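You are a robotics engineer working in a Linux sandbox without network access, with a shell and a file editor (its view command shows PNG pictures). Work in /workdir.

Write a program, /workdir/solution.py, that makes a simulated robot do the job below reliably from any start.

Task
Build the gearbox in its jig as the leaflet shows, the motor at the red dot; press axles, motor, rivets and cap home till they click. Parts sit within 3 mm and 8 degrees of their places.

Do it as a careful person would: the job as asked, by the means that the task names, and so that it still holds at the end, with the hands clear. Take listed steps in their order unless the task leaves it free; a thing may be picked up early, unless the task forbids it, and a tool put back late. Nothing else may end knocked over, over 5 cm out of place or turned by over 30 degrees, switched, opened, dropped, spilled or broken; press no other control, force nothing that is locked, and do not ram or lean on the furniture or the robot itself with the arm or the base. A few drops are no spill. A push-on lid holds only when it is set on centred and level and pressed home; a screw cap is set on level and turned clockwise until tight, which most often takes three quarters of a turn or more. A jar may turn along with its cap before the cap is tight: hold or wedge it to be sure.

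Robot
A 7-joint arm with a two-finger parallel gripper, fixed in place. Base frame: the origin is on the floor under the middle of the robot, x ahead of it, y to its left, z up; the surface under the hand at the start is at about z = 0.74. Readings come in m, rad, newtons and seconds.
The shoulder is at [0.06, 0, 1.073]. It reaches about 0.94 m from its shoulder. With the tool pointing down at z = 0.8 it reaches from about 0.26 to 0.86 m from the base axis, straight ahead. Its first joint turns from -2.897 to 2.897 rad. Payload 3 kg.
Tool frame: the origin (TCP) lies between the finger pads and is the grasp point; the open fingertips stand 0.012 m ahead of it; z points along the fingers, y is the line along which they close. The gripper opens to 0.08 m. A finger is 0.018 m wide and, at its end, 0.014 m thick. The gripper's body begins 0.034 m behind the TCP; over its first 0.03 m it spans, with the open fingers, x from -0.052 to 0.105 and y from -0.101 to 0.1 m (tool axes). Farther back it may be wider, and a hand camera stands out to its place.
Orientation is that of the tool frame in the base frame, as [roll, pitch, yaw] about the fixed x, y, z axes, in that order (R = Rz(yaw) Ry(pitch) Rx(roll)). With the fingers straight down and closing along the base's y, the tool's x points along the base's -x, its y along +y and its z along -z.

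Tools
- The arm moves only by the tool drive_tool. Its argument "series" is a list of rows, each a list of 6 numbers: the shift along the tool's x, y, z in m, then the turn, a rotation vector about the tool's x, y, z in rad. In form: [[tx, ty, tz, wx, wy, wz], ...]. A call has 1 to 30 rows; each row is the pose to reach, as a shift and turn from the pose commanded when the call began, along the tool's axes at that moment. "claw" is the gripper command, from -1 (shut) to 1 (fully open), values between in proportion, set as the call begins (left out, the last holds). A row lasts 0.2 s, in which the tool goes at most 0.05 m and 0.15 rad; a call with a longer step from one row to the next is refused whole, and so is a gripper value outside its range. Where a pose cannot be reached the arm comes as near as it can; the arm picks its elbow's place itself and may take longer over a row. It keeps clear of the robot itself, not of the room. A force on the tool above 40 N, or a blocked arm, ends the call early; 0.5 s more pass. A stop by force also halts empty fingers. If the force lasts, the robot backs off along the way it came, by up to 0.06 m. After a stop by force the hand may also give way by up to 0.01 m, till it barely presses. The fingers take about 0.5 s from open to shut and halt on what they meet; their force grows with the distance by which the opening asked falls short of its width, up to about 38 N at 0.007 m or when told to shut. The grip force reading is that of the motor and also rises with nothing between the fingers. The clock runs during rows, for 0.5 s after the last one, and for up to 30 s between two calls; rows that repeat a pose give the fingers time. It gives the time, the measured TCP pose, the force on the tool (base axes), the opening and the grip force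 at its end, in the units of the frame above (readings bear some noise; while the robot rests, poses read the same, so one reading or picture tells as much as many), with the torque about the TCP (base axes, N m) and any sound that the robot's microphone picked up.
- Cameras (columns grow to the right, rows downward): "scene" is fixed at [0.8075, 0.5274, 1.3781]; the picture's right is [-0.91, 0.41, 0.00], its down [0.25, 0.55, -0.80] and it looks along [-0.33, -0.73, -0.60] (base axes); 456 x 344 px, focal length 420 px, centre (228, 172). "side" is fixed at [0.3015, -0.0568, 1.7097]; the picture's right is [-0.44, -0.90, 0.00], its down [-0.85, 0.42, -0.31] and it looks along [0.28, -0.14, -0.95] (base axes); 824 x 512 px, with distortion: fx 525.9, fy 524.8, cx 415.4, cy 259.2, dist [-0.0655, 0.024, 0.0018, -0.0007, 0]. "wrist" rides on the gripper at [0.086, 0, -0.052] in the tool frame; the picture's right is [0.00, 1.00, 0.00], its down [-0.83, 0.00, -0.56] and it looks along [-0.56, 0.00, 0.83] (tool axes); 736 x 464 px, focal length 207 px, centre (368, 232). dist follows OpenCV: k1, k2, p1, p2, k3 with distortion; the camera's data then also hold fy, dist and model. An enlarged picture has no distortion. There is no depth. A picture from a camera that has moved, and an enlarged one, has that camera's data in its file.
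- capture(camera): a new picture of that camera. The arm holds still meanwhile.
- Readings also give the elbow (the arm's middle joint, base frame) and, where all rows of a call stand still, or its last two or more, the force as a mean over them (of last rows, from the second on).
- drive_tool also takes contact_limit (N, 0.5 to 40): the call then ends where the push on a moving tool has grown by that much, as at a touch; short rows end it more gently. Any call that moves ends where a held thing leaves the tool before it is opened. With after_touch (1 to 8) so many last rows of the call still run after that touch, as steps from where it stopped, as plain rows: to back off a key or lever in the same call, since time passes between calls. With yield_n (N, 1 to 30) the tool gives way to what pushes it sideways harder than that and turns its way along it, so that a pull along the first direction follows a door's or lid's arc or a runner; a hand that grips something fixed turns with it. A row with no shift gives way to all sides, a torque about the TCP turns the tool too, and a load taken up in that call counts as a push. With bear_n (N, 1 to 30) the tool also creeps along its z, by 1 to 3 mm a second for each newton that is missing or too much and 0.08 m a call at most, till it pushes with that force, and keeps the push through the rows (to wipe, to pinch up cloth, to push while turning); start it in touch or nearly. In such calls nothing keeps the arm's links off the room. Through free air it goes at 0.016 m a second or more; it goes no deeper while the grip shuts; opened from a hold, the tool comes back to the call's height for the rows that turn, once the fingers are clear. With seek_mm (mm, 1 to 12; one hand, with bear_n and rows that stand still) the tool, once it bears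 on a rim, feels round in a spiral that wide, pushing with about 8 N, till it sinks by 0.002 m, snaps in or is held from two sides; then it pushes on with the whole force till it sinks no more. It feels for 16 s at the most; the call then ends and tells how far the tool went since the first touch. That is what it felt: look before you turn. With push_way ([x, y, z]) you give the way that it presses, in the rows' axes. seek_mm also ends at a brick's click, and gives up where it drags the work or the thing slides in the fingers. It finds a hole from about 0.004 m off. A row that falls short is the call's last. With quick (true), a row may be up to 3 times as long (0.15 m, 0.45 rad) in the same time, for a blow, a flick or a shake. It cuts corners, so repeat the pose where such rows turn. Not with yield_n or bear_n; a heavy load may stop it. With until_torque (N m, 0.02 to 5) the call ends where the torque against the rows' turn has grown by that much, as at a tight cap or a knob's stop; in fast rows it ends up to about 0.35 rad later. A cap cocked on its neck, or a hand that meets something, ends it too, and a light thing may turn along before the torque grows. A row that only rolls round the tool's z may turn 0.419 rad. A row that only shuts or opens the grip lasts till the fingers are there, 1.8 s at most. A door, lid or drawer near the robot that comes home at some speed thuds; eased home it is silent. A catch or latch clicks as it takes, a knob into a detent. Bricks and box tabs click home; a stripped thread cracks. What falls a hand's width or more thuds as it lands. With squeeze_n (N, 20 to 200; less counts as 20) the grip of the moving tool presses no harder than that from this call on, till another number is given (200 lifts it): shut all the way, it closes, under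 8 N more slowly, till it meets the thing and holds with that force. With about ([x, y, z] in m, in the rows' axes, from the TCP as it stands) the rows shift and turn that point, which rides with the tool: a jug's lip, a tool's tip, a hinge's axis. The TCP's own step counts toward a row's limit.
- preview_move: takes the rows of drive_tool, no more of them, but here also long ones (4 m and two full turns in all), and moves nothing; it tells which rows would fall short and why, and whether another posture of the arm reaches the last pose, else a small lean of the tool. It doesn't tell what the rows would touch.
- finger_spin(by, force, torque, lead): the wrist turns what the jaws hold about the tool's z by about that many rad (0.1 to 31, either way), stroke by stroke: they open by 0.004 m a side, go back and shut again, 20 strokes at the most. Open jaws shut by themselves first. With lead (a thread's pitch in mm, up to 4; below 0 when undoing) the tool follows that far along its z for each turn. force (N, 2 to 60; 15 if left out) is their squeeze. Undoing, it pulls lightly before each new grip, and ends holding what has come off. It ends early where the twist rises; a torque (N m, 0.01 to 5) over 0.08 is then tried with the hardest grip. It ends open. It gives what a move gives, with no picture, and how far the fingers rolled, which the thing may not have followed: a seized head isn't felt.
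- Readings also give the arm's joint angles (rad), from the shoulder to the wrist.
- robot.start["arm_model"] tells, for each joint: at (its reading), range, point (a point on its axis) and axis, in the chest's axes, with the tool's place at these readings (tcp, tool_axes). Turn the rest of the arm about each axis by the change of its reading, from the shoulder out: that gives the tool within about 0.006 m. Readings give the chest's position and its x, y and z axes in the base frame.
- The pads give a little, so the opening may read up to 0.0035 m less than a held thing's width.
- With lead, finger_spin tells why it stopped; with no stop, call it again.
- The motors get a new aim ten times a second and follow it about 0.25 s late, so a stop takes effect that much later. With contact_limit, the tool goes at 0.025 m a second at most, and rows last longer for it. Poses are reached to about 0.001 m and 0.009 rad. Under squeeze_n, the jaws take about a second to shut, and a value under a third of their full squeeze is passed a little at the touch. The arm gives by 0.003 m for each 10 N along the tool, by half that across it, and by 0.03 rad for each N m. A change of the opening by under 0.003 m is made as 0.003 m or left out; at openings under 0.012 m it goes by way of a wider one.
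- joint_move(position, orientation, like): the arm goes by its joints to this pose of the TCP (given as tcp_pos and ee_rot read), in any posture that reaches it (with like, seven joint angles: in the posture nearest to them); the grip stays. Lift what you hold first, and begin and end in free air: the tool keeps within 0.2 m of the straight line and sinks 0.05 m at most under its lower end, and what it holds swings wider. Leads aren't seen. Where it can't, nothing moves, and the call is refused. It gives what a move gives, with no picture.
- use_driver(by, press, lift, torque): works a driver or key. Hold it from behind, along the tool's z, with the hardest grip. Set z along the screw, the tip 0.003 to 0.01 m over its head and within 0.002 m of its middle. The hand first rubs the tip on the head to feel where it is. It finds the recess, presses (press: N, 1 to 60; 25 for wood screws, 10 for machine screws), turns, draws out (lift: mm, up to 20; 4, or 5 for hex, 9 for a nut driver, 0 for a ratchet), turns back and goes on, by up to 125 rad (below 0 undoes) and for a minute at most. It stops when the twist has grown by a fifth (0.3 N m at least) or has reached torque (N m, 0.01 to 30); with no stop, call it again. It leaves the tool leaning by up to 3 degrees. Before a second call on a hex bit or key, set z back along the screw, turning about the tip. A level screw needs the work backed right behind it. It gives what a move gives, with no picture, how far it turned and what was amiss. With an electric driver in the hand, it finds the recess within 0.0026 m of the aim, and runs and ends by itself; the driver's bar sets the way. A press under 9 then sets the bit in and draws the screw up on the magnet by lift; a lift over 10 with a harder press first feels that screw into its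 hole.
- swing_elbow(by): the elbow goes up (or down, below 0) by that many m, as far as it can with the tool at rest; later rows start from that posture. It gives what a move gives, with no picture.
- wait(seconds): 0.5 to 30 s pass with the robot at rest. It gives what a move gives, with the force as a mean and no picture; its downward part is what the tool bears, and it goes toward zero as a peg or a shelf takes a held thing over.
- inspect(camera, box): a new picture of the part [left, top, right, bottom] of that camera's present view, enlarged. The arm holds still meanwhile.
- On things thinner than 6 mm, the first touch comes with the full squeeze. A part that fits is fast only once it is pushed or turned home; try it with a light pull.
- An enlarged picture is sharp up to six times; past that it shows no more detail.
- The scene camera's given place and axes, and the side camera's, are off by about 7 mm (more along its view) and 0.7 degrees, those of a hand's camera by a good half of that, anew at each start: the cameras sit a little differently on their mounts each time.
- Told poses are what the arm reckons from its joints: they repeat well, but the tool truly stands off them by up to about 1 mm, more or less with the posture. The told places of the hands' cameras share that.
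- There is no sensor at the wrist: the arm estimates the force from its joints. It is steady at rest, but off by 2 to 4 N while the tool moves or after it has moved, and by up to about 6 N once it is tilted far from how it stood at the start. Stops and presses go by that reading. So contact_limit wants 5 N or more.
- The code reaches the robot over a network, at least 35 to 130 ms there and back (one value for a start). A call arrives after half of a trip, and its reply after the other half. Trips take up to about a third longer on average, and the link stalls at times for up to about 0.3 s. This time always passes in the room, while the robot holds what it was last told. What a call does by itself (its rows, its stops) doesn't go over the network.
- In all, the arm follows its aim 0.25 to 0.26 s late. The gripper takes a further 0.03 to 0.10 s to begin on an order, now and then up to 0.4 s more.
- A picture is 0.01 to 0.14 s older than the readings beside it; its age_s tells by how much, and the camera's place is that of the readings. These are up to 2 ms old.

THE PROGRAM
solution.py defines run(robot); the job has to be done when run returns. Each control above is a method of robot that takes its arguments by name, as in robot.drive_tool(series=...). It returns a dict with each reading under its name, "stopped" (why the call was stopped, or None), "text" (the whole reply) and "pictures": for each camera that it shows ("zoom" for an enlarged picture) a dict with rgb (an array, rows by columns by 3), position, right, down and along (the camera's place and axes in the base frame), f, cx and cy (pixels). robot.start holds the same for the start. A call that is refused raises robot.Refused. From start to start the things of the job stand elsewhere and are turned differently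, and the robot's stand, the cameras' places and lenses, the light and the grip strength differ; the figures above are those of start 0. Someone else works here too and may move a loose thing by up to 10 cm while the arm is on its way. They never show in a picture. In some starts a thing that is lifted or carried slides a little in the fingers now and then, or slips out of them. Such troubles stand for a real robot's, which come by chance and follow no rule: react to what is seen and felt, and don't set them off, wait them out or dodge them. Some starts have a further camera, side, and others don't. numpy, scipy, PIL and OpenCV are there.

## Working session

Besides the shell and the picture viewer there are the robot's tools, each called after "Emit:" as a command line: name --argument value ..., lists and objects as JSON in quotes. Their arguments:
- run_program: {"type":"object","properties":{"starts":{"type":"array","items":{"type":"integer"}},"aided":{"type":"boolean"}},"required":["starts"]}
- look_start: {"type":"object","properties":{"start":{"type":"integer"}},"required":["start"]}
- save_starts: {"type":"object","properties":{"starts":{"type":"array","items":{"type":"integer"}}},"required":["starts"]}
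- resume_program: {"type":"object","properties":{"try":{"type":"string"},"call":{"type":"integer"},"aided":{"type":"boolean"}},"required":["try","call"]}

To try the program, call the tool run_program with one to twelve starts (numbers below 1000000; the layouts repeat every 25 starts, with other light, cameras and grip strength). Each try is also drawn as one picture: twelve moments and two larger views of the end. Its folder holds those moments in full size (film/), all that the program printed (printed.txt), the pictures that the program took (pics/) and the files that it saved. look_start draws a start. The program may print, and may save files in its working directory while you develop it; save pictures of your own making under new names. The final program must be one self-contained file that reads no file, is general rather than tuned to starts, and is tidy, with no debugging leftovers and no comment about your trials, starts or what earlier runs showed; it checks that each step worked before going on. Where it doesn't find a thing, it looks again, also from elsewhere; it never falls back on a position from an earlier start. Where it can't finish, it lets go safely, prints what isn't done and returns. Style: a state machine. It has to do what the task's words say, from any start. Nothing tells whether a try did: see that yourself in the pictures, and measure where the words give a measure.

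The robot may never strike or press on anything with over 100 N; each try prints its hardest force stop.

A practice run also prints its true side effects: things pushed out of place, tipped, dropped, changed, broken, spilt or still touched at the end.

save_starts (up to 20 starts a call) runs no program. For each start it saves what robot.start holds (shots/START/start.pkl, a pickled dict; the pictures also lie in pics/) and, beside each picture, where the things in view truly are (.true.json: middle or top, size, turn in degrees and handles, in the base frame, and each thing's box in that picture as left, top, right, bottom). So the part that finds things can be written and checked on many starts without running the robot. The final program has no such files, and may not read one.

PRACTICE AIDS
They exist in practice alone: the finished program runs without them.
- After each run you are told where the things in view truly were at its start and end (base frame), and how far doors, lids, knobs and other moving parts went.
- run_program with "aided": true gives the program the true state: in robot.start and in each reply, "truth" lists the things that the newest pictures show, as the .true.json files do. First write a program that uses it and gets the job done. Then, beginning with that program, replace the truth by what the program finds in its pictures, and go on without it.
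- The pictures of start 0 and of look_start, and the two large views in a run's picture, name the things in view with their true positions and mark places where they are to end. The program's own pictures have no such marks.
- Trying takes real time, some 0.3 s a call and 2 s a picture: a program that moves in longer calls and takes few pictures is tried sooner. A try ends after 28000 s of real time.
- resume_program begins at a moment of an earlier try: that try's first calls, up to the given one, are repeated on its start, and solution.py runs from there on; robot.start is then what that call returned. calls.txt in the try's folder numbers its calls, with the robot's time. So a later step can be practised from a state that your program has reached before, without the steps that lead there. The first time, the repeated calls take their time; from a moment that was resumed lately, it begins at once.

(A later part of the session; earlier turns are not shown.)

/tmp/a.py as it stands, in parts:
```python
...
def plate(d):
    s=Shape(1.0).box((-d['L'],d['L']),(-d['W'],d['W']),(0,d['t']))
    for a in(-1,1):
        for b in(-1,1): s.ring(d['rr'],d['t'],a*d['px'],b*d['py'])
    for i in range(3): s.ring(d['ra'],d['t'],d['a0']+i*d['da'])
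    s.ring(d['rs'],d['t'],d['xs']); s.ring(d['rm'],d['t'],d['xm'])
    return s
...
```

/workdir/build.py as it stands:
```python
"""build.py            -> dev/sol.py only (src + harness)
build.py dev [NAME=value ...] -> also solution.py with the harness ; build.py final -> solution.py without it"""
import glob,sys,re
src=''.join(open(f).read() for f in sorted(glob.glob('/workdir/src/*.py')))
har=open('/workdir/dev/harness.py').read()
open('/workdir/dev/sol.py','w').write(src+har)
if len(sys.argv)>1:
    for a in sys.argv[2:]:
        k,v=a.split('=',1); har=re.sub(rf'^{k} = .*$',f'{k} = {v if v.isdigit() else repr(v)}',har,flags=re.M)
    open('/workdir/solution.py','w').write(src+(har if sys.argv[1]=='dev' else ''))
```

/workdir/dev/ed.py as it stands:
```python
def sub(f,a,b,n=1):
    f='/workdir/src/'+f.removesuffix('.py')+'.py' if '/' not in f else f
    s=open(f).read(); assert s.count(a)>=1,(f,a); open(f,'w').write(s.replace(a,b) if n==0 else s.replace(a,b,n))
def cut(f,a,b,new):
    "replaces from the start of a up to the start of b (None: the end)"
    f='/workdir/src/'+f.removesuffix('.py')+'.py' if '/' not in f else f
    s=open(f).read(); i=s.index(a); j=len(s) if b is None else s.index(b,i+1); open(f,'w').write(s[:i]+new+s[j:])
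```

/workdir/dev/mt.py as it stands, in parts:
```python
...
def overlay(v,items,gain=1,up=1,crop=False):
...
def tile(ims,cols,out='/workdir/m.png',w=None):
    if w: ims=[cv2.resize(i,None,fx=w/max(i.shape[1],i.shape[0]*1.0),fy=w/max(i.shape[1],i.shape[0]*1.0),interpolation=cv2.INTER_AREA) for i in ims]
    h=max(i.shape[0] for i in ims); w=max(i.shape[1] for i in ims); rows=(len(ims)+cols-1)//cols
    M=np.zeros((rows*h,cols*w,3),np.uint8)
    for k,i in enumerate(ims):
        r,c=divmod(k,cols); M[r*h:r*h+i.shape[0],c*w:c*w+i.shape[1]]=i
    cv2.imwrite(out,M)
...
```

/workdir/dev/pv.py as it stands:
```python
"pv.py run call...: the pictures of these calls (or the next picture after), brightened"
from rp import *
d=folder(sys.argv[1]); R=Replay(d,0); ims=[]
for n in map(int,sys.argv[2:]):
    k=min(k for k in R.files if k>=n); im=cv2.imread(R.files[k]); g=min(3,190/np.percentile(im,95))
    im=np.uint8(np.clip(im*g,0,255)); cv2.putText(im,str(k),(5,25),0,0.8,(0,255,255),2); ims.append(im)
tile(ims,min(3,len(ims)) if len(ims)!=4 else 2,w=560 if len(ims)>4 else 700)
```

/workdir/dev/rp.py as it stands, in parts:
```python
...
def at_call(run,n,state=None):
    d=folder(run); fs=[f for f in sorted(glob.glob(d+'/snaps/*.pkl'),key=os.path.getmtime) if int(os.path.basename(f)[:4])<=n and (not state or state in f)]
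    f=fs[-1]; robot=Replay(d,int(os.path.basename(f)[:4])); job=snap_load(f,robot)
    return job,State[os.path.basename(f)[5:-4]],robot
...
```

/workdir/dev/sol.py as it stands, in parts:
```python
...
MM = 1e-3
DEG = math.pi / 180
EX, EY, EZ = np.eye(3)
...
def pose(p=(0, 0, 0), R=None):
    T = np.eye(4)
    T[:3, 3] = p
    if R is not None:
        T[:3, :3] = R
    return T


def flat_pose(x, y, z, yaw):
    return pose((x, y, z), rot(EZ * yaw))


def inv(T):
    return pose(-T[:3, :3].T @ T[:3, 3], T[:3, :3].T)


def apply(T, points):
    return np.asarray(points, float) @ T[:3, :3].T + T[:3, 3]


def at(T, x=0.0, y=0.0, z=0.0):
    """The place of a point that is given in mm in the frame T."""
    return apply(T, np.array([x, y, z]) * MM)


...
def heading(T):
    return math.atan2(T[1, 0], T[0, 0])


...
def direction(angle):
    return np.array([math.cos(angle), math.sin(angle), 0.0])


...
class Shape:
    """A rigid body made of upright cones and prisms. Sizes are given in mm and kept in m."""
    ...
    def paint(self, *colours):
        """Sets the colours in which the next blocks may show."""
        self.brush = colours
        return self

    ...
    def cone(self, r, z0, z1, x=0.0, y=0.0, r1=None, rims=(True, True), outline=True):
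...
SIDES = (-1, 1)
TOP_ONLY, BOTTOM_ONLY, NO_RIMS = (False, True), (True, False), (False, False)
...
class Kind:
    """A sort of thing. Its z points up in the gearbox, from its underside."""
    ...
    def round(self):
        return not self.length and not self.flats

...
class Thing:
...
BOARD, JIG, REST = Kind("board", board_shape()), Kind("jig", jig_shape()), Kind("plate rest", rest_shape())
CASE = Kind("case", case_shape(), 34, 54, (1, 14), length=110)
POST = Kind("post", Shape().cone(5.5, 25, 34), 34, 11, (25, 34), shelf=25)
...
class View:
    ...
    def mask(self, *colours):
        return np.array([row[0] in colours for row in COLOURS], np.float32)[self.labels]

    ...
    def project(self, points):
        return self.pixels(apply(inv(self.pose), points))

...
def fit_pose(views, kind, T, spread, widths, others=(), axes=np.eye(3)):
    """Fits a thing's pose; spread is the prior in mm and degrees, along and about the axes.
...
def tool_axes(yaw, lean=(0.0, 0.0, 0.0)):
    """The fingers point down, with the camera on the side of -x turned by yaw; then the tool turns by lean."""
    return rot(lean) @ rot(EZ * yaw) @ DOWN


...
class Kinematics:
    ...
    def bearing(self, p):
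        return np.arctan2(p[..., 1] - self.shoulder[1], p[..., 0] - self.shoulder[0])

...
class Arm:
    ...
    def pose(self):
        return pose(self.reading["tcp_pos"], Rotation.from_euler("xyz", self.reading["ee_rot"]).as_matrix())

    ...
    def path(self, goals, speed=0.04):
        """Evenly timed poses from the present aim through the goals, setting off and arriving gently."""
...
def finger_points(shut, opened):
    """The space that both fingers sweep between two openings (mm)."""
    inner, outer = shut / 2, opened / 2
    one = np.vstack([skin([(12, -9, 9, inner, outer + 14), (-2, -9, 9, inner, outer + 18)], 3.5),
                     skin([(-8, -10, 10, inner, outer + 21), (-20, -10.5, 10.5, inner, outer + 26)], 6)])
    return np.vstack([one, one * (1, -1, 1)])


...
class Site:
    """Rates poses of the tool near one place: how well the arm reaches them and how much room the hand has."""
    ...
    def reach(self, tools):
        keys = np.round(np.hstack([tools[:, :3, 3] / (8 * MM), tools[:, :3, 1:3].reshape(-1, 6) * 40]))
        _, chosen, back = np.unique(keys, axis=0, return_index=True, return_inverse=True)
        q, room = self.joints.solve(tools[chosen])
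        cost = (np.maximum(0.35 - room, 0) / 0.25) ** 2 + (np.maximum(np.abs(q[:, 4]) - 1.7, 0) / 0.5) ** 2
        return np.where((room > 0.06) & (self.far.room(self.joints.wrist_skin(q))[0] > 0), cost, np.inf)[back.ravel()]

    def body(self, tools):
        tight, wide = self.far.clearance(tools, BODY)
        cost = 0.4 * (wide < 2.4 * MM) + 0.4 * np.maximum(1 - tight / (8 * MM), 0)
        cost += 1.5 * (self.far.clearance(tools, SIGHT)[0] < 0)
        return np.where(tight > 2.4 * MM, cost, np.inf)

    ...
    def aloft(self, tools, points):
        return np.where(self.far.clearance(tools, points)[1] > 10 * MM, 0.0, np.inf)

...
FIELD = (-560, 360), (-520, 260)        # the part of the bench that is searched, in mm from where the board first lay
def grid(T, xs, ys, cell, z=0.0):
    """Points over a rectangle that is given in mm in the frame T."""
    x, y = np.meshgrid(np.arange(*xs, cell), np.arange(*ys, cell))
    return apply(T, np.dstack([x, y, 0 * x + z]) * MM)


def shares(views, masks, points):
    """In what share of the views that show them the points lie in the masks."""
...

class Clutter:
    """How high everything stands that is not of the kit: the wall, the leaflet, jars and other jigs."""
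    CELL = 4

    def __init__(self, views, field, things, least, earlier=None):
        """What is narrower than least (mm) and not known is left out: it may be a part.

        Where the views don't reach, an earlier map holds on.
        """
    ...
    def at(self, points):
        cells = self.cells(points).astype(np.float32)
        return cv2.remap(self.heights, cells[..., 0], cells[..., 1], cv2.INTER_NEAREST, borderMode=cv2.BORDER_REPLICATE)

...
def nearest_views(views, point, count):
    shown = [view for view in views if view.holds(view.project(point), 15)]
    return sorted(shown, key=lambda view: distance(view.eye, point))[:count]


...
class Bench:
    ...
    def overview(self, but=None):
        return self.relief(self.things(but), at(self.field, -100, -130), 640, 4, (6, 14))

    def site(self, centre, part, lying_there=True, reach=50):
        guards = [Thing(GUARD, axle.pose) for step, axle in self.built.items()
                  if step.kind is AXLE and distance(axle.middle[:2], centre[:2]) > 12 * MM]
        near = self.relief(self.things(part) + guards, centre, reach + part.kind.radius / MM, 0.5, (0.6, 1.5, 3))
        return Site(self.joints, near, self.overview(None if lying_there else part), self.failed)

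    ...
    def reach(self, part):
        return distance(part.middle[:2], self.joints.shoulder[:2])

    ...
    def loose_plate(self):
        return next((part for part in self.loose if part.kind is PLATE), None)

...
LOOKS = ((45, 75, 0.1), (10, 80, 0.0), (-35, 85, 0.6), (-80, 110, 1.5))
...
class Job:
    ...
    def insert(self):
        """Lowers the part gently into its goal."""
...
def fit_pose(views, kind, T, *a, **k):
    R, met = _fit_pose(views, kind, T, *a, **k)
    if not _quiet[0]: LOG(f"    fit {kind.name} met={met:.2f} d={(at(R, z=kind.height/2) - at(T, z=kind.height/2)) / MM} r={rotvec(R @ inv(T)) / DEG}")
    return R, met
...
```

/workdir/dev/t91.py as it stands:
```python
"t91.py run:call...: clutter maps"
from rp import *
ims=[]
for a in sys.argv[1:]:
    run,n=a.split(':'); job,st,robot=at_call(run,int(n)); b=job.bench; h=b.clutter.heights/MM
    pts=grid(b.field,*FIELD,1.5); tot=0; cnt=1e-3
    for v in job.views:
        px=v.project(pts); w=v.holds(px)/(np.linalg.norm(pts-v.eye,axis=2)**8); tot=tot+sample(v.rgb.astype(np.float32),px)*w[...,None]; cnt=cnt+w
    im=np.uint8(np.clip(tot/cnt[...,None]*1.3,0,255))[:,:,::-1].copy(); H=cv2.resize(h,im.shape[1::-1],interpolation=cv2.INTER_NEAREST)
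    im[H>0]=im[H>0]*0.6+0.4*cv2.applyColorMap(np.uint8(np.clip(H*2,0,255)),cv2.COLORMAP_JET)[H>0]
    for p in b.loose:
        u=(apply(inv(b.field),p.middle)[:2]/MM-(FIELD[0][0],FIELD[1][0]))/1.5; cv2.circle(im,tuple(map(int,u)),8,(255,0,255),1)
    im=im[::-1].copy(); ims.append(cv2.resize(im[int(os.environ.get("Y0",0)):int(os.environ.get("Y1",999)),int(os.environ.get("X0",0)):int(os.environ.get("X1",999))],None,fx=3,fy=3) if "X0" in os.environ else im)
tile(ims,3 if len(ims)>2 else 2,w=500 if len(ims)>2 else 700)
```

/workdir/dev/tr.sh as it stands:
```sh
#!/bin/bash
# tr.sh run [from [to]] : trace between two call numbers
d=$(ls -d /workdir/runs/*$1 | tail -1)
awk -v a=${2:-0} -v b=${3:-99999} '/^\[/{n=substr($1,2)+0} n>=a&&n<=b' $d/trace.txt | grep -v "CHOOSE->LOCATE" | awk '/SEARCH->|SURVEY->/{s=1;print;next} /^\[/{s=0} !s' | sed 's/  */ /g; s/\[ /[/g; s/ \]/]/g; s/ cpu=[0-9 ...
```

View /workdir/m.png

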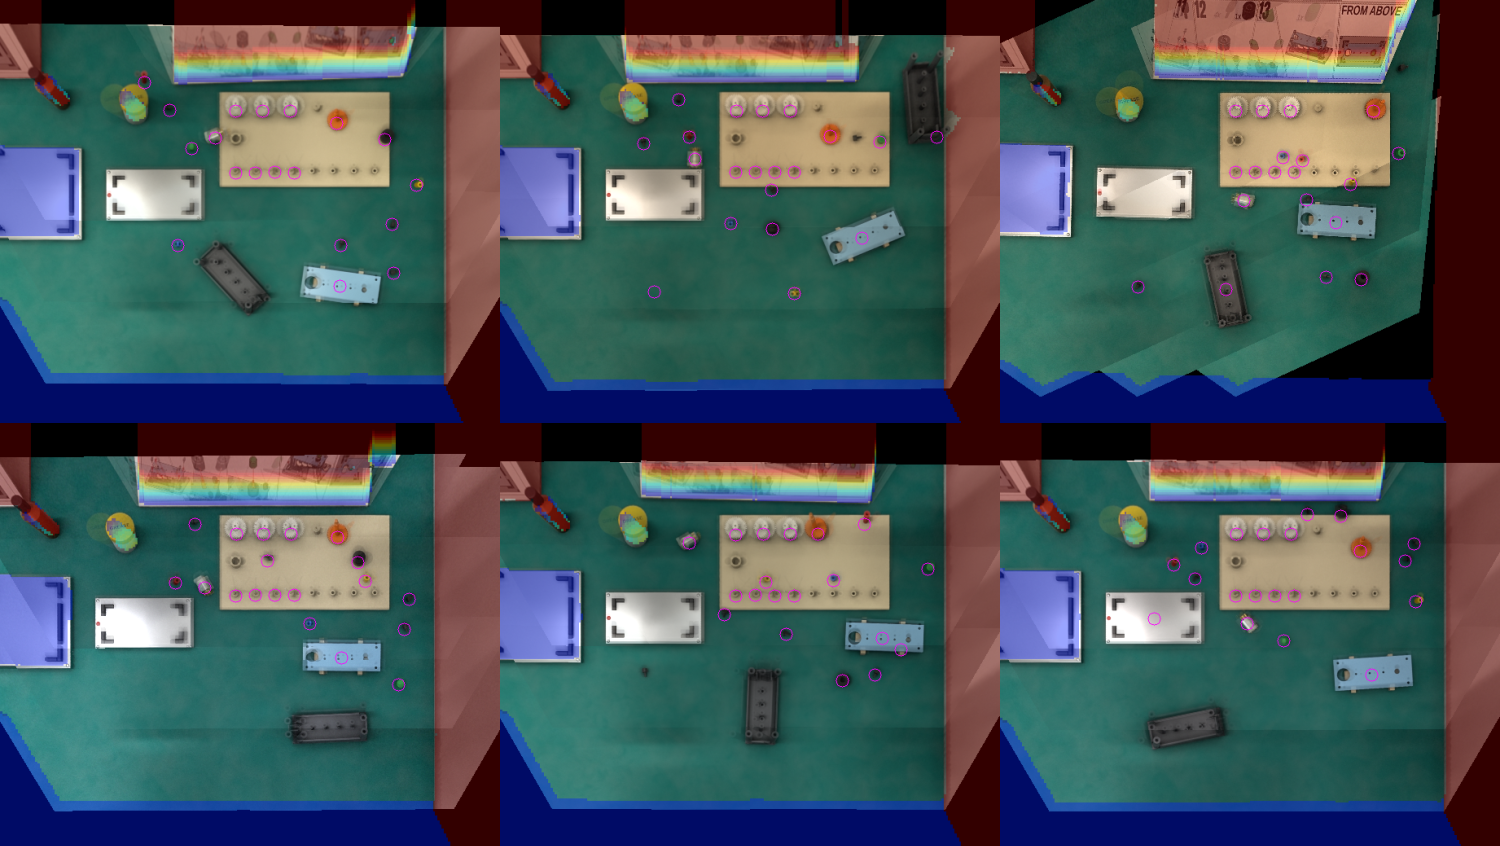

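```bash
cd /workdir/dev && cat mt.py | head -60; cat > t96.py <<'E'
from rp import *
ims=[]
for a in sys.argv[1:]:
    run,n=a.split(':'); job,st,robot=at_call(run,int(n)); b=job.bench
    p=at(b.field,-311,52,25)
    for v in nearest_views(job.views,p,3):
        u=v.project(p).astype(int); c=v.rgb[max(u[1]-70,0):u[1]+70,max(u[0]-70,0):u[0]+70][:,:,::-1]
        ims.append(cv2.resize(c,(420,420),interpolation=cv2.INTER_CUBIC))
tile(ims,3,w=420)
E
python t96.py 042_start309:60 042_start320:60
```

```text
import sys; sys.path.insert(0,'/workdir/dev')
from sol import *
import pickle
np.set_printoptions(precision=3,suppress=True,linewidth=170)
def load(*runs,fix=None):
    V={}
    for r in runs:
        for e in pickle.load(open(f'/workdir/runs/{r}/log.pkl','rb')):
            v=View(e['pic']); v.T=e['T']; v.gap=e['gap']; v.q=e['q']; V[e['name']]=v
            if fix is not None: v.pose=v.told@fix
    return V
def ortho(v,T,z,xs,ys,res,gain=1,grid=10):
    X,Y=np.meshgrid(np.arange(xs[0],xs[1],res),np.arange(ys[1],ys[0],-res))
    P=apply(T,np.dstack([X,Y,0*X+z])*MM)
    im=sample(v.rgb,v.project(P))[:,:,::-1]
    im=np.clip(im*float(gain),0,255).astype(np.uint8).copy()
    for x in range(int(np.ceil(xs[0]/grid))*grid,int(xs[1])+1,grid):
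        for y in range(int(np.ceil(ys[0]/grid))*grid,int(ys[1])+1,grid):
            c=(int(round((x-xs[0])/res)),int(round((ys[1]-y)/res)))
            cv2.drawMarker(im,c,(0,255,255) if x and y else (255,0,255),0,5,1)
    return im
def overlay(v,items,gain=1,up=1,crop=False):
    im=np.clip(v.rgb[:,:,::-1]*float(gain),0,255).astype(np.uint8).copy()
    im=cv2.resize(im,None,fx=up,fy=up,interpolation=cv2.INTER_CUBIC); allp=[]
    for k,(s,T) in enumerate(items):
        p,px,n=seen_edges(v,s,T,[o for j,o in enumerate(items) if j!=k])
        for u in (px+0.5)*up-0.5: cv2.circle(im,(int(round(u[0]*16)),int(round(u[1]*16))),10,(255,0,255),-1,cv2.LINE_AA,4); allp.append(u)
    if crop and allp:
        a=np.maximum(np.min(allp,0)-30,0).astype(int); b=(np.max(allp,0)+30).astype(int); im=im[a[1]:b[1],a[0]:b[0]]
    return im
def tile(ims,cols,out='/workdir/m.png',w=None):
    if w: ims=[cv2.resize(i,None,fx=w/max(i.shape[1],i.shape[0]*1.0),fy=w/max(i.shape[1],i.shape[0]*1.0),interpolation=cv2.INTER_AREA) for i in ims]
    h=max(i.shape[0] for i in ims); w=max(i.shape[1] for i in ims); rows=(len(ims)+cols-1)//cols
    M=np.zeros((rows*h,cols*w,3),np.uint8)
    for k,i in enumerate(ims):
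        r,c=divmod(k,cols); M[r*h:r*h+i.shape[0],c*w:c*w+i.shape[1]]=i
    cv2.imwrite(out,M)
def fit_dims(make,dims,free,views,T,widths,fixfree=False,fix=np.eye(4),Tspread=(3,3,3,.01,.01,3),jit=0.3):
    """dims are refitted by rebuilding the shape; each view has a small shift of its own"""
    dims=dict(dims); sp=np.r_[np.array(Tspread[:3])*MM,np.array(Tspread[3:])*DEG]
    nv=len(views); n=12+3*nv+len(free); x=np.zeros(n)
    spread=np.r_[sp,np.full(3,5e-3 if fixfree else 1e-7),np.full(3,1e-2 if fixfree else 1e-7),np.full(3*nv,jit*MM),np.full(len(free),2.0)]
    def cam(x,k): return moved(views[k].told@fix@nudged(np.eye(4),x[6:12]),x[12+3*k:15+3*k])
    def D(x): return {**dims,**{f:dims[f]+x[12+3*nv+i] for i,f in enumerate(free)}}
    for w in widths:
        S=make(D(x)); Ss=[make(D(x+1e-6*np.eye(n)[12+3*nv+i])) for i in range(len(free))]
        G=[]
        for k,v in enumerate(views):
            To=nudged(T,x[:6]); C=cam(x,k); pts,px,nr=seen_edges(v,S,To,(),C)
            if len(pts)<4: continue
            eye=apply(inv(To),C[:3,3]); allp=S.edges(eye)[0]
            idx=[int(np.argmin(((allp-p)**2).sum(1))) for p in pts]
            J=np.zeros((len(pts),n))
            for i in list(range(12))+list(range(12+3*k,15+3*k)):
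                y=x+1e-6*np.eye(n)[i]; J[:,i]=((v.pixels(apply(inv(cam(y,k))@nudged(T,y[:6]),pts))-px)*nr).sum(1)/1e-6
            for i,s in enumerate(Ss):
                a=s.edges(eye)[0]
                if len(a)==len(allp): J[:,12+3*nv+i]=((v.pixels(apply(inv(C)@To,a[idx]))-px)*nr).sum(1)/1e-6
            sc=v.f*MM/np.median(apply(inv(C)@To,pts)[:,2]); sg=max(w*sc,1.)
            G.append((J,*edge_peaks(v,px,nr,2.5*sg),np.full(len(pts),sg)))
```

View /workdir/m.png

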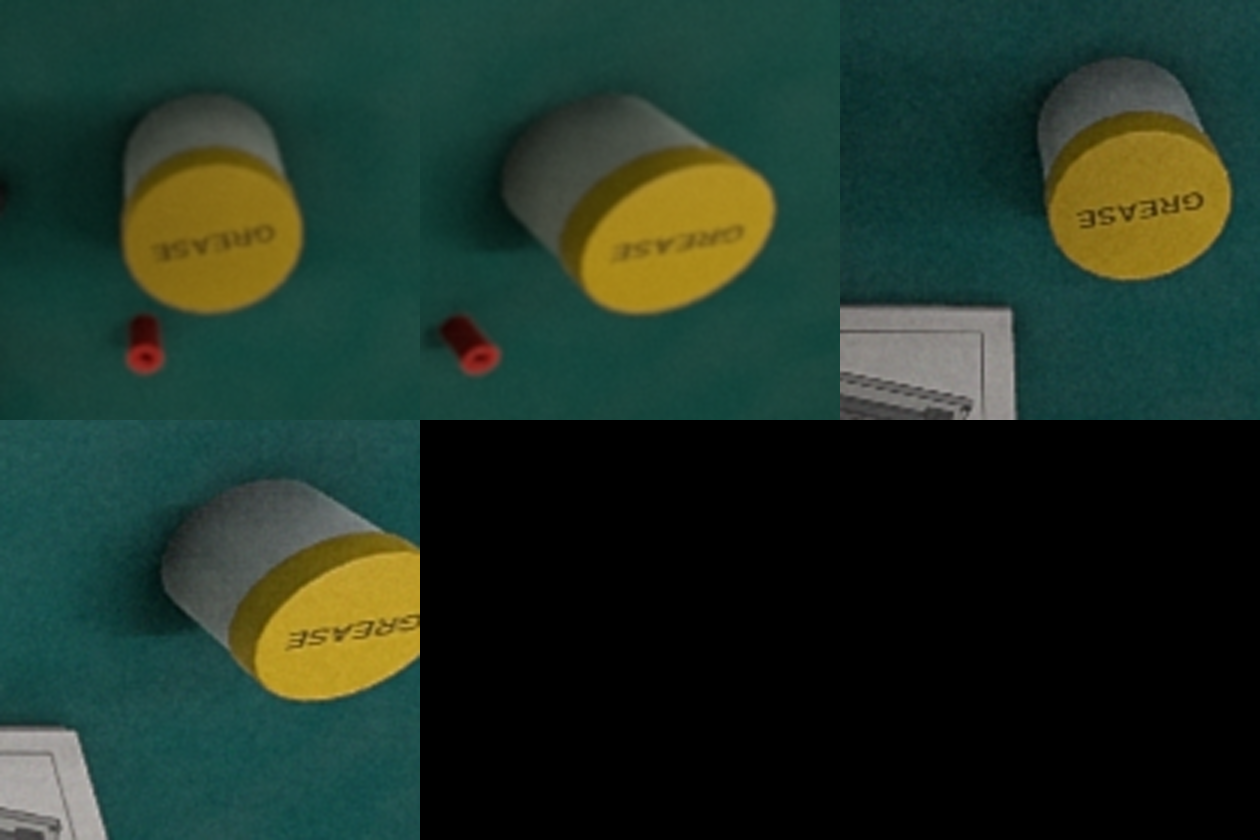

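```bash
cd /workdir/dev && sed -n 60,75p mt.py; cat > t97.py <<'E'
from rp import *
def pot(d): return Shape(1.5).cone(d['r'],0,d['h0'],rims=(True,False)).cone(d['R'],d['h0'],d['h1'])
ims=[]
for a in sys.argv[1:]:
    run,n=a.split(':'); job,st,robot=at_call(run,int(n)); b=job.bench
    p=at(b.field,-311,50,0); vs=nearest_views(job.views,p+EZ*0.025,3)
    best=None
    for R in (19,20,21,22):
      for h in (38,40,42,44):
        d=dict(r=R-1,R=R,h0=h-8,h1=h); k=Kind('pot',pot(d),h)
        T,met=fit_pose(vs,k,pose(p),(6,6,0.01,0.01,0.01,0.01),(5,3,2,1,0.6))
        if not best or met>best[0]: best=(met,d,T,k)
    met,d,T,k=best
    for it in range(2):
      for key in d:
        c=[]
        for dv in (-2,-1,-.5,0,.5,1,2):
            e={**d,key:d[key]+dv}; kk=Kind('pot',pot(e),e['h1']); TT,m=fit_pose(vs,kk,T,(2,2,0.01,0.01,0.01,0.01),(1,0.6,0.4)); c.append((m,dv,e,TT,kk))
        met,_,d,T,k=max(c,key=first)
    print(a,met,d,apply(inv(b.field),T[:3,3])/MM)
    ims+=[overlay(v,[(k.shape,T)],up=3,crop=True) for v in vs[:2]]
tile(ims,4,w=330)
E
python t97.py 042_start309:60 042_start320:60 042_start301:60 042_start317:20
```

```text
            G.append((J,*edge_peaks(v,px,nr,2.5*sg),np.full(len(pts),sg)))
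        J,pk,st,sg=(np.concatenate(g) for g in zip(*G)); step=np.zeros(n)
        for _ in range(5):
            lk=st*np.exp(-.5*((pk-(J@step)[:,None])/sg[:,None])**2); W=lk/(lk.sum(1,keepdims=True)+.25)
            A=J.T@(J*(W.sum(1)/sg**2)[:,None])+np.diag(spread**-2.); step=np.linalg.solve(A,J.T@((W*pk).sum(1)/sg**2)-x/spread**2)
        x=x+step
    sd=np.sqrt(np.diag(np.linalg.inv(A)))
    print('met',round(lk.max(1).mean(),2),' '.join(f'{f}={D(x)[f]:.2f}({sd[12+3*nv+i]:.2f})' for i,f in enumerate(free)))
    To=nudged(T,x[:6]); print('pose',To[:3,3]*1000,rotvec(To)/DEG,'jitter max',np.abs(x[12:12+3*nv]*1000).max().round(2))
    if fixfree: print('fix',x[6:9]*1000,x[9:12]/DEG,'sd',sd[6:9]*1000,sd[9:12]/DEG)
    for k,v in enumerate(views): v.pose=cam(x,k)
    return D(x),To,fix@nudged(np.eye(4),x[6:12])
042_start309:60 0.7380438335774949 {'r': 21, 'R': 21.5, 'h0': 31.5, 'h1': 42.0} [-309.923   49.809    0.007]
042_start320:60 0.3069522600242829 {'r': 20.5, 'R': 20, 'h0': 34.5, 'h1': 44.0} [-311.645   54.797    0.   ]
042_start301:60 0.797710163156531 {'r': 21, 'R': 22, 'h0': 32, 'h1': 41.5} [-310.431   50.238   -0.003]Traceback (most recent call last):
  File "/workdir/dev/t97.py", line 6, in <module>
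    p=at(b.field,-311,50,0); vs=nearest_views(job.views,p+EZ*0.025,3)
         ^^^^^^^
AttributeError: 'NoneType' object has no attribute 'field'
```

```bash
cd /workdir && grep -n "fixtures" src/*.py dev/harness.py; sed -n 1,200p dev/harness.py; cat dev/ed.py
```

```text
src/i_bench.py:63:        self.fixtures = [board, jig]
src/i_bench.py:75:        return [thing for thing in [*self.fixtures, *self.built.values(), *self.loose] if thing is not but]
src/j_job.py:160:        if len(bench.fixtures) < 3:
src/j_job.py:161:            bench.fixtures += [Thing(REST, flat_pose(*part.pose[:2, 3], bench.floor, heading(part.pose)))


# ---- development harness (not part of the final program)
import pickle, time, os, sys, traceback, io
np.set_printoptions(precision=2, suppress=True, linewidth=170)
_G = globals()
def _named():
    d = {}
    for k, v in list(_G.items()):
        if isinstance(v, (Kind, Shape, Step)) or isinstance(v, type) and v.__module__ == __name__: d[k] = v
        if k in ('SLEEVES', 'STEPS'):
            for i, x in enumerate(v): d[f'{k}{i}'] = x
    return d
def snap_dump(job, path):
    import copy
    ids = {id(v): k for k, v in _named().items()}; ids[id(job.robot)] = 'robot'
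    for views in (job.first_views, job.views):
        if views:
            if not hasattr(views[0], 'file'):
                views[0].file = os.path.basename(path)[:4] + '.views'; vs = [copy.copy(v) for v in views]
                for v in vs: [v.__dict__.pop(k, 0) for k in ('light', 'labels')]; v.weight = np.float32(1); v.hand = []; v.rgb = cv2.imencode('.png', v.rgb)[1]
                pickle.dump([v.__dict__ for v in vs], open('snaps/' + views[0].file, 'wb')); views[0].file = os.path.abspath('snaps/' + views[0].file)
            ids[id(views)] = views[0].file
    class P(pickle.Pickler):
        def persistent_id(self, o): return ids.get(id(o))
    lens = job.eyes.lens; rgb = lens.rgb; lens.rgb = None; rd = job.arm.reading; job.arm.reading = {k: v for k, v in rd.items() if k != 'pictures'}
    with open(path, 'wb') as f: P(f).dump(job)
    lens.rgb = rgb; job.arm.reading = rd
def snap_load(path, robot):
    d = _named(); d['robot'] = robot
    class U(pickle.Unpickler):
        def persistent_load(self, k):
            if k not in d:
                d[k] = [View.__new__(View) for _ in range(9)]; f = os.path.dirname(path) + '/' + os.path.basename(k)
                f = f if os.path.exists(f) else max(__import__('glob').glob(os.path.dirname(path) + '/../../*' + os.path.dirname(path)[:-6].split('_')[-1] + '/snaps/' + os.path.basename(k)))
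                for v, s in zip(d[k], pickle.load(open(f, 'rb'))): v.__dict__.update(s); v.rgb = cv2.imdecode(v.rgb, 1)
                d[k][0].__dict__.pop('file', 0)
            return d[k]
    job = U(open(path, 'rb')).load()
    for o, k, v in ((job, 'first_views', []), (job, 'views', []), (job, 'mislaid', set()), (job, 'raked', None), (job, 'suspects', []), (job.arm, 'asked', 0.0), (job, 'askew', False), (job, 'pours', 0), (job.arm, 'blocked', False), (job.bench, 'spares', {}), (job.bench, 'failed', [])):
        if o and not hasattr(o, k): setattr(o, k, v)
    if job.bench and not hasattr(job.bench, 'field'): job.bench.field = job.bench.clutter.field = job.bench.board.pose
    if isinstance(job.mislaid, set): job.mislaid = {k: job.arm.pose[:3, 3] for k in job.mislaid}
    return job
class Recorder:
    def __init__(s, robot, n=0): s._r, s.start, s.Refused, s.n, s.log, s.t = robot, robot.start, robot.Refused, n, {}, 0
    def __getattr__(s, name):
        def call(**kw):
            r = getattr(s._r, name)(**kw); s.n += 1; s.t = r.get('time', s.t)
            keep = dict(r)
            if r.get('pictures'): keep['pictures'] = {c: {k: v for k, v in p.items() if k != 'rgb'} for c, p in r['pictures'].items()}
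            s.log[s.n] = (name, kw, keep)
            if name == 'joint_move': LOG(f"    #{s.n} joint_move {r.get('stopped')} q={np.array(r['joint angles'])}")
            if name == 'drive_tool' and (r.get('stopped') or r.get('heard') or 'bear_n' in kw or r['force'][2] > 6):
                LOG(f"    #{s.n} {[f'{k}={v}' for k, v in kw.items() if k not in ('series', 'push_way')]} {str(r.get('stopped') or '')[:40][11:]} {r.get('heard') or ''} p={np.array(r['tcp_pos'])*1000} F={np.round(r['force'])} {r.get('the tool went since the first touch') or ''}")
            return r
        return call
_LOG = []
def LOG(*a): _LOG.append(' '.join(map(str, a)))
def describe(job):
    p = job.part
    if not p or not job.bench: return ''
    s = f"{p.kind.name} b={apply(inv(job.bench.board.pose), p.middle) / MM} t{tilt_of(p.pose) / DEG:.0f}"
    if p.kind is job.step.kind:
        o = job.offset_from_seat()
        if o[0] < 10: s += f" seat{np.array(o)}"
    return s
_fit_pose, _identify = fit_pose, identify
_quiet = [0]
def fit_pose(views, kind, T, *a, **k):
    R, met = _fit_pose(views, kind, T, *a, **k)
    if not _quiet[0]: LOG(f"    fit {kind.name} met={met:.2f} d={(at(R, z=kind.height/2) - at(T, z=kind.height/2)) / MM} r={rotvec(R @ inv(T)) / DEG}")
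    return R, met
def identify(kind, centre, *a, **k):
    _quiet[0] += 1; s, T = _identify(kind, centre, *a, **k); _quiet[0] -= 1
    if k.get('close', True): LOG(f"    identify {kind.name} score={s:.2f} d={(at(T, z=kind.height/2) - centre) / MM} tilt={tilt_of(T) / DEG:.0f}")
    return s, T
_fih = Job.find_in_hand
def find_in_hand(self, view):
    b = self.held; n = len(_LOG); met = _fih(self, view); mets = [l.split('met=')[1][:4] for l in _LOG[n:]]; mets = mets[:1] + mets[-3:]; del _LOG[n:]; z = self.part.kind.height / 2
    LOG(f"    hand {' '.join(mets)} d={(at(self.held, z=z) - at(b, z=z)) / MM} r={rotvec(self.held @ inv(b)) / DEG} met={met:.2f}"); return met
Job.find_in_hand = find_in_hand
_register = Bench.register
def register(self, views, fixture):
    C, met = _register(self, views, fixture); c = fixture.pose[:3, 3]
    LOG(f"    register met={met:.2f} d={(apply(C, c) - c) / MM} r={heading(C) / DEG:.2f}"); return C, met
Bench.register = register
def traced(job, state, robot, save=True):
    if save: snap_dump(job, f'snaps/{robot.n:04d}_{state.name}.pkl')
    t = time.process_time(); n = robot.n; at_ = len(_LOG)
    nxt = job.enter(state)
    extra = ''
    if state is State.PLAN and job.move:
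        m = job.move; put = m.spot @ inv(m.part) @ m.tool; c = inv(m.tool) @ m.part
        extra = f" goal={m.goal.name if m.goal else 'rake'} cost={m.cost:.1f} w={m.width:.1f} rough={m.rough} tilt {angle_between(m.tool[:3, 2], -EZ) / DEG:.0f}->{angle_between(put[:3, 2], -EZ) / DEG:.0f} lift={(m.spot[2, 3] - m.goal.seat[2, 3]) / MM if m.goal else 0:.1f} mid={at(c, z=job.part.kind.height / 2) / MM}"
    if state is State.PICK: extra = f" gap={job.arm.gap / MM:.1f}"
    if state in (State.SURVEY, State.SEARCH) and job.bench:
        extra = ' ' + '; '.join(f"{p.kind.name}{np.round(apply(inv(job.bench.board.pose), p.middle) / MM).astype(int)}{f'{p.score:.2f}'[1:] if p.score < 1 else ''}" for p in job.bench.loose) + f" fix={job.eyes.fix[:3, 3] / MM}{rotvec(job.eyes.fix) / DEG}"
    _LOG.insert(at_, f"[{n}] {state.name}->{nxt.name} {describe(job)}{extra} q3={job.arm.reading['joint angles'][2]:.2f} cpu={time.process_time() - t:.1f} t={robot.t:.0f}")
    return nxt
RESUME = None
STOP_AFTER = 99
def run(robot):
    os.makedirs('snaps', exist_ok=True); t0 = time.process_time(); counts = Counter()
    if RESUME:
        robot = Recorder(robot, int(os.path.basename(RESUME)[:4])); job = snap_load(RESUME, robot); state = State[os.path.basename(RESUME)[5:-4]]
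    else:
        pickle.dump(robot.start, open('start.pkl', 'wb')); robot = Recorder(robot); job = Job(robot); state = State.SURVEY
    try:
        while state is not State.DONE:
            counts[state.name] += 1
            state = traced(job, state, robot)
            open('trace.txt', 'w').write('\n'.join(_LOG) + '\n')
            if job.bench and len(job.bench.built) >= STOP_AFTER and state is State.CHOOSE: state = State.FINISH
    except Exception:
        LOG(traceback.format_exc()); print(traceback.format_exc()[-500:])
    open('trace.txt', 'w').write('\n'.join(_LOG) + '\n'); pickle.dump(robot.log, open('log.pkl', 'wb'))
    print('built', len(job.bench.built) if job.bench else 0, 'cpu', round(time.process_time() - t0), 'MB', __import__('resource').getrusage(0).ru_maxrss // 1024, {k: counts[k] for k in ('SEARCH', 'LOCATE', 'PICK', 'PRESS')})
def sub(f,a,b,n=1):
    f='/workdir/src/'+f.removesuffix('.py')+'.py' if '/' not in f else f
    s=open(f).read(); assert s.count(a)>=1,(f,a); open(f,'w').write(s.replace(a,b) if n==0 else s.replace(a,b,n))
def cut(f,a,b,new):
    "replaces from the start of a up to the start of b (None: the end)"
    f='/workdir/src/'+f.removesuffix('.py')+'.py' if '/' not in f else f
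    s=open(f).read(); i=s.index(a); j=len(s) if b is None else s.index(b,i+1); open(f,'w').write(s[:i]+new+s[j:])
```

```bash
cd /workdir && python - <<'E'
import sys; sys.path.insert(0,'/workdir/dev')
from ed import *
sub('c_models','''CASE = Kind("case"''','''POT = Kind("grease pot", Shape(1.5, "pale", "dark").cone(21, 0, 32, rims=BOTTOM_ONLY).paint("yellow").cone(22, 32, 42), 42)
CASE = Kind("case"''')
sub('h_find','''class Clutter:''','''def spot_pot(views, field):
    """The grease pot, found by its lid: the share of its edges that were met, and its pose."""
    points = grid(field, *FIELD, 3, POT.height)
    lid = cv2.GaussianBlur(shares(views, [view.mask("yellow") for view in views], points), (0, 0), 4)
    T = pose(points[np.unravel_index(lid.argmax(), lid.shape)] - EZ * POT.height * MM)
    return fit_pose(views, POT, T, (5, 5, 0.01, 0.01, 0.01, 0.01), (4, 2.5, 1.5, 1))[::-1]


class Clutter:''')
sub('i_bench','self.fixtures = [board, jig]','self.fixtures = {BOARD: board, JIG: jig}')
sub('i_bench','[*self.fixtures, *self.built','[*self.fixtures.values(), *self.built')
cut('j_job','        if len(bench.fixtures) < 3:','        stale = ','''        plate = bench.loose_plate()
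        if plate:
            bench.fixtures.setdefault(REST, Thing(REST, flat_pose(*plate.pose[:2, 3], bench.floor, heading(plate.pose))))
        met, T = spot_pot(views, field)
        if met > 0.4:
            bench.fixtures[POT] = Thing(POT, T)
''')
sub('/workdir/dev/harness.py',"    if isinstance(job.mislaid, set)","    if job.bench and isinstance(job.bench.fixtures, list):\n        job.bench.fixtures = {t.kind: t for t in job.bench.fixtures}; job.bench.fixtures[POT] = Thing(POT, spot_pot(job.first_views, job.bench.field)[1])\n    if isinstance(job.mislaid, set)")
E
python build.py && cd dev && cat > t97.py <<'E'
from rp import *
for d in sorted(glob.glob('/workdir/runs/04[12]_*')):
    job,st,robot=at_call(os.path.basename(d),80); b=job.bench
    met,T=spot_pot(job.first_views,b.field); print(d[-12:],round(met,2),apply(inv(b.field),T[:3,3])/MM)
E
python t97.py
```

```text
041_start306 0.81 [-310.354   50.154    0.001]Traceback (most recent call last):
  File "/workdir/dev/t97.py", line 3, in <module>
    job,st,robot=at_call(os.path.basename(d),80); b=job.bench
                 ~~~~~~~^^^^^^^^^^^^^^^^^^^^^^^^
  File "/workdir/dev/rp.py", line 26, in at_call
    f=fs[-1]; robot=Replay(d,int(os.path.basename(f)[:4])); job=snap_load(f,robot)
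                    ~~~~~~^^^^^^^^^^^^^^^^^^^^^^^^^^^^^^^^
  File "/workdir/dev/rp.py", line 8, in __init__
    s.d,s.n,s.t=d,n,0; s.log=pickle.load(open(d+'/log.pkl','rb'))
                                         ~~~~^^^^^^^^^^^^^^^^^^^
FileNotFoundError: [Errno 2] No such file or directory: '/workdir/runs/041_start310/log.pkl'
```

```bash
cd /workdir && python dev/an.py 042_start317 | cut -c1-300 | head -70
```

```text
== 042_start317 SEARCH22 SEARCH40 
58 case: L58(.78 t0) seat0.2,0/0 
78 axle: L78(.71 t0) seat0.0,0/0 P16 * L101(.72 t0) seat0.0,0/0 P16 * L124(.72 t0) seat0.0,0/0 P16 * L147(.71 t0) seat0.0,0/0 P14 * 
170 white gear: L170(.81 t0) seat0.6,0/0 L190(.81 t0) seat0.6,0/0 L210(.74 t0) seat0.6,0/0 
230 output gear: L230(.79 t0) seat0.1,8/8 
250 motor: L250(.72 t90) holder6.4,48/41 A262(h.60 d1.3 r1 g.79) L268(.60 t0) seat0.8,0/0 C(0.1 1.2 0.3) home0.9,0/0 P16 * 
302 red sleeve: L302(.91 t0) seat0.1,4/4 CARRY313>SEARCH SEARCH315 L333(.90 t0) seat0.1,4/4 pick337>LOCATE[met=0.15 gap=16.0] L339(0.09 t0)>CHOOSE L343(.40 t90)>SEARCH SEARCH347 L365(.88 t0) seat0.1,4/4 
385 yellow sleeve: L385(.83 t0) seat0.0,0/0 
405 blue sleeve: L405(.81 t0) seat0.2,0/0 SEARCH425 SEARCH443 
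461 plate: L461(.86 t0) seat0.2,0/0 
481 rivet: L481(.82 t90) holder8.0,52/38 L499(.75 t0) seat0.3,0/0 P16 * L525(.82 t89) lying11.1,1/0 L540(.78 t90) seat5.7,50/40 C(0.1 1.4 0.5 ) home0.3,0/0 P18 * L576(.79 t90) seat5.4,50/40 C(0.1 1.3 0.1) home0.3,0/0 P18 * SEARCH610 L628( t90)>SEARCH SEARCH628 L646( t90)>SEARCH SEARCH646 SEARCH667 L
```

```bash
cd /workdir/dev && sed -i "s/^    job,st,robot=at_call(os.path.basename(d),80)/    if not os.path.exists(d+'\/log.pkl'): continue\n&/" t97.py && python t97.py; W=330 ./tr.sh 042_start317 0 58 | grep -v "    fit"; W=330 ./tr.sh 042_start317 425 462 | grep -v "    fit"; W=330 ./tr.sh 042_start317 610 900 | grep -v "    fit" | head -50
```

```text
041_start306 0.81 [-310.354   50.154    0.001]
041_start312 0.84 [-310.272   50.143    0.001]
041_start313 0.89 [-310.296   49.842   -0.001]
041_start314 0.84 [-310.344   50.338    0.001]
041_start316 0.83 [-310.321   50.124    0.001]
042_start301 0.83 [-310.31    50.152    0.001]
042_start304 0.8 [-310.399   49.862    0.002]
042_start309 0.72 [-309.993   49.977    0.001]
042_start310 0.79 [-310.336   50.125   -0.001]
042_start315 0.79 [-310.359   50.069    0.002]
042_start317 0.85 [-325.333   53.447    0.001]
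042_start320 0.81 [-329.144   39.905   -0.001]
042_start321 0.77 [-310.348   50.268    0.001]
[0] SURVEY->CHOOSE axle[-126 -58 22]; axle[-90 -58 22]; axle[-54 -58 22]; axle[-18 -58 22]; case[-143 -274 17]; plate[58 -150 11]; output gear[128 55 22].95; white gear[-125 55 20].64; white gear[-25 55 18].63; white gear[-76 55 18].63; roller[105 -255 5].96; cap[174 -23 6].99; red sleeve[-3 -36 15].97; yellow sleeve[86 -80 12].
[22] CHOOSE->VERIFY rivet b=[179.57 131. 5.59] t90 t=28
[22] VERIFY->CHOOSE rivet b=[179.57 131. 5.59] t90 t=28
[22] CHOOSE->SEARCH rivet b=[179.57 131. 5.59] t90 t=28
[22] SEARCH->CHOOSE rivet b=[179.57 131. 5.59] t90 axle[-126 -58 22]; axle[-90 -58 22]; axle[-54 -58 22]; axle[-18 -58 22]; case[-143 -274 17]; plate[58 -150 11]; output gear[128 55 22].95; white gear[-125 55 20].64; white gear[-25 55 18].63; white gear[-76 55 18].63; roller[105 -255 5].96; cap[174 -23 6].99; red sleeve[-3 -36 1
[40] CHOOSE->VERIFY rivet b=[179.59 130.81 5.61] t90 t=69
[40] VERIFY->CHOOSE rivet b=[179.59 130.81 5.61] t90 t=69
[40] CHOOSE->SEARCH rivet b=[179.59 130.81 5.61] t90 t=69
[40] SEARCH->CHOOSE rivet b=[179.59 130.81 5.61] t90 axle[-126 -58 22]; axle[-90 -58 22]; axle[-54 -58 22]; axle[-18 -58 22]; case[-143 -274 17]; plate[58 -150 11]; output gear[128 55 22].95; white gear[-125 55 20].64; white gear[-25 55 18].63; white gear[-76 55 18].63; roller[105 -255 5].96; cap[174 -23 6].99; red sleeve[-3 -36
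[58] CHOOSE->VERIFY rivet b=[179.52 131.62 4.86] t90 t=97
[58] VERIFY->CHOOSE rivet b=[179.52 131.62 4.86] t90 t=97
[58] LOCATE->PLAN case b=[-143.12 -273.91 17.15] t0 t=106
 fit case met=0.88 d=[-0.16 -0.38 -0.95] r=[0.21 -0.01 0.13]
 fit case met=0.78 d=[-0.04 0.06 0.76] r=[-0.52 -0.05 -0.04]
[425] CHOOSE->VERIFY rivet b=[179.49 130.9 5.62] t90 t=712
[425] VERIFY->CHOOSE rivet b=[179.49 130.9 5.62] t90 t=712
[425] CHOOSE->SEARCH rivet b=[179.49 130.9 5.62] t90 t=712
[425] SEARCH->CHOOSE rivet b=[179.49 130.9 5.62] t90 plate[58 -150 11]; roller[105 -255 5].96; cap[174 -23 6].99; rivet[4 -108 5].63; rivet[41 -251 6].58; rivet[-306 -268 6].54; rivet[180 132 5].04 fix=[-3.88 1.95 0.95][-0.21 -0.06 0.58] t=743
[443] CHOOSE->VERIFY rivet b=[179.62 131.54 4.86] t90 t=743
[443] VERIFY->CHOOSE rivet b=[179.62 131.54 4.86] t90 t=743
[443] CHOOSE->SEARCH rivet b=[179.62 131.54 4.86] t90 t=743
[443] SEARCH->CHOOSE rivet b=[179.62 131.54 4.86] t90 plate[58 -150 11]; roller[105 -255 5].96; cap[174 -23 6].99; rivet[4 -108 5].63; rivet[41 -251 6].58; rivet[-306 -268 6].54; rivet[179 130 6].03 fix=[-3.88 1.95 0.95][-0.21 -0.06 0.58] t=778
[461] CHOOSE->VERIFY rivet b=[178.72 130.16 5.62] t90 t=778
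[461] VERIFY->CHOOSE rivet b=[178.72 130.16 5.62] t90 t=778
[461] LOCATE->PLAN plate b=[58.35 -150.62 10.6] t0 t=796
 fit plate met=0.97 d=[-0.6 -0.07 -0.17] r=[-0.53 -1.5 0.06]
 fit plate met=0.86 d=[-0.04 -0.18 -0.21] r=[0.35 0.87 0.05]
[610] CHOOSE->SEARCH rivet b=[-233.19 -119.8 44.14] t0 t=1041
[610] SEARCH->CHOOSE rivet b=[-233.19 -119.8 44.14] t0 roller[105 -255 5].96; cap[174 -23 6].99; rivet[180 132 4].01 fix=[-3.88 1.95 0.95][-0.21 -0.06 0.58] t=1064
[628] LOCATE->SEARCH rivet b=[180.38 132.31 4.1] t90 t=1064
[628] SEARCH->CHOOSE rivet b=[180.38 132.31 4.1] t90 roller[105 -255 5].96; cap[174 -23 6].99; rivet[180 133 3].01 fix=[-3.88 1.95 0.95][-0.21 -0.06 0.58] t=1093
[646] LOCATE->SEARCH rivet b=[180.31 133.11 3.35] t90 t=1093
[646] SEARCH->CHOOSE rivet b=[180.31 133.11 3.35] t90 roller[105 -255 5].96; cap[174 -23 6].99 fix=[-3.88 1.95 0.95][-0.21 -0.06 0.58] t=1129
[667] CHOOSE->SEARCH rivet b=[180.31 133.11 3.35] t90 t=1129
[667] SEARCH->CHOOSE rivet b=[180.31 133.11 3.35] t90 roller[105 -255 5].96; cap[174 -23 6].99; rivet[172 125 13].00 fix=[-3.88 1.95 0.95][-0.21 -0.06 0.58] t=1157
[685] LOCATE->PLAN rivet b=[180.1 130.07 5.11] t90 t=1170
 identify rivet score=0.77 d=[5.53 -7.61 -7.44] tilt=90
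[689] PLAN->CHOOSE rivet b=[180.1 130.07 5.11] t90 t=1170
[689] LOCATE->CHOOSE rivet b=[180.1 130.07 5.11] t90 t=1170
[689] LOCATE->SEARCH rivet b=[180.38 132.31 4.1] t90 t=1170
[689] SEARCH->CHOOSE rivet b=[180.38 132.31 4.1] t90 roller[105 -255 5].96; cap[174 -23 6].99; rivet[170 121 11].16 fix=[-3.88 1.95 0.95][-0.21 -0.06 0.58] t=1223
[707] LOCATE->PLAN rivet b=[180.22 129.97 5.5] t90 t=1236
 identify rivet score=0.80 d=[9.1 -9.88 -5.53] tilt=90
[711] PLAN->CHOOSE rivet b=[180.22 129.97 5.5] t90 t=1236
[711] LOCATE->CHOOSE rivet b=[180.22 129.97 5.5] t90 t=1236
[711] LOCATE->SEARCH rivet b=[179.49 130.9 4.86] t90 t=1236
[711] SEARCH->CHOOSE rivet b=[179.49 130.9 4.86] t90 roller[105 -255 5].96; cap[174 -23 6].99 fix=[-3.88 1.95 0.95][-0.21 -0.06 0.58] t=1286
[729] CHOOSE->SEARCH rivet b=[179.49 130.9 4.86] t90 t=1286
[729] SEARCH->FINISH rivet b=[179.49 130.9 4.86] t90 roller[105 -255 5].96; cap[174 -23 6].99 fix=[-3.88 1.95 0.95][-0.21 -0.06 0.58] t=1286
[729] FINISH->DONE rivet b=[179.49 130.9 4.86] t90 t=1293
```

```bash
cd /workdir/dev && cat > t98.py <<'E'
from rp import *
job,st,robot=at_call('042_start317',22,'VERIFY'); b=job.bench; part=job.part
print(part.middle,b.reach(part),part.score)
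centre=part.middle; bearing=b.joints.bearing(centre); site=Site(b.joints,None,b.overview(),[])
for lean in (0,15,30,40):
  for x,z,c in LOOKS+((-20,130,1),(30,130,1),(-80,150,1)):
    row=''
    for yaw in np.arange(12)*30*DEG+bearing:
        R=tool_axes(yaw,direction(bearing-math.pi/2)*lean*DEG)
        for side in SIDES:
            T=pose(centre-R@(x,45*side,z)*MM,R)[None]
            row+=('r' if not np.isfinite(site.reach(T)[0]) else 'b' if not np.isfinite(site.body(T)[0]) else 'f' if not np.isfinite(site.aloft(T,finger_points(0,80))[0]) else '#')
        row+=' '
    print(lean,x,z,row)
E
python t98.py; X0=380 X1=620 Y0=0 Y1=200 python t91.py 042_start317:22 042_start317:685; python pv.py 042_start317 687 689 && cp ../m.png ../m1.png;  X0=380 X1=620 Y0=0 Y1=200 python t91.py 042_start317:22 042_start317:685
```

```text
[ 0.859 -0.37   0.745] 0.8800544030152698 0.4759049043059349
0 45 75 rr rr rr rr rr rr rr rr rr rr rr rr 
0 10 80 rr rr rr rr rr rr rr rr rr rr rr rr 
0 -35 85 rr rr rr rr rr rr rr rr rr rr rr rr 
0 -80 110 #b br br rr rr rr rr rr rr rr rb r# 
0 -20 130 rr rr rr rr rr rr rr rr rr rr rr rr 
0 30 130 rr rr rr rr rr rr rr rr rr rr rr rr 
0 -80 150 #b br br rr rr rr rr rr rr rr r# r# 
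15 45 75 rr rr br br fr bb bb rr rr rb rr rr 
15 10 80 rr fr #r br br br bb rr rr r# r# rb 
15 -35 85 fb #r br br br rr rr rr rr rb rf bb 
15 -80 110 #b #r br rr rr rr rr rr rr rb r# b# 
15 -20 130 #b #b #r br br br rr rr rr r# r# bb 
15 30 130 rr #r #r #r br bb b# rr rr r# rb rr 
15 -80 150 #b #r br rr rr rr rr rr rr r# b# ## 
30 45 75 bb fr fr fb fb fb bf rr br bf rb rb 
30 10 80 bb fb fb fb bb bb bb r# rr #f b# bb 
30 -35 85 fb fb fb bb bb bb bb rb rr bf bf bf 
30 -80 110 #b #b br br rb rr rr rb rr bf b# f# 
30 -20 130 #b #b #b bb bb bf bf r# rr ## f# f# 
30 30 130 fb #b #b ## #f #f b# r# br b# ## fb 
30 -80 150 #b #b bb br bb rb bf r# rr f# f# ## 
40 45 75 bb fb fb rf bb fb rr br br br #b bb 
40 10 80 fb fb rb bb bf rb rf rr bb #b fr bb 
40 -35 85 rr fb bb rb bb bb bb rf rf fr bb ff 
40 -80 110 bb br bb rb bb bb bf rf rf fr fb rb 
40 -20 130 rr #b #b #b rb b# b# r# rr ## ## ## 
40 30 130 #b #b r# ## ## ## rr br br ## #r #b 
40 -80 150 #b #r fb rb bb bb b# r# r# rr ## r# 
```

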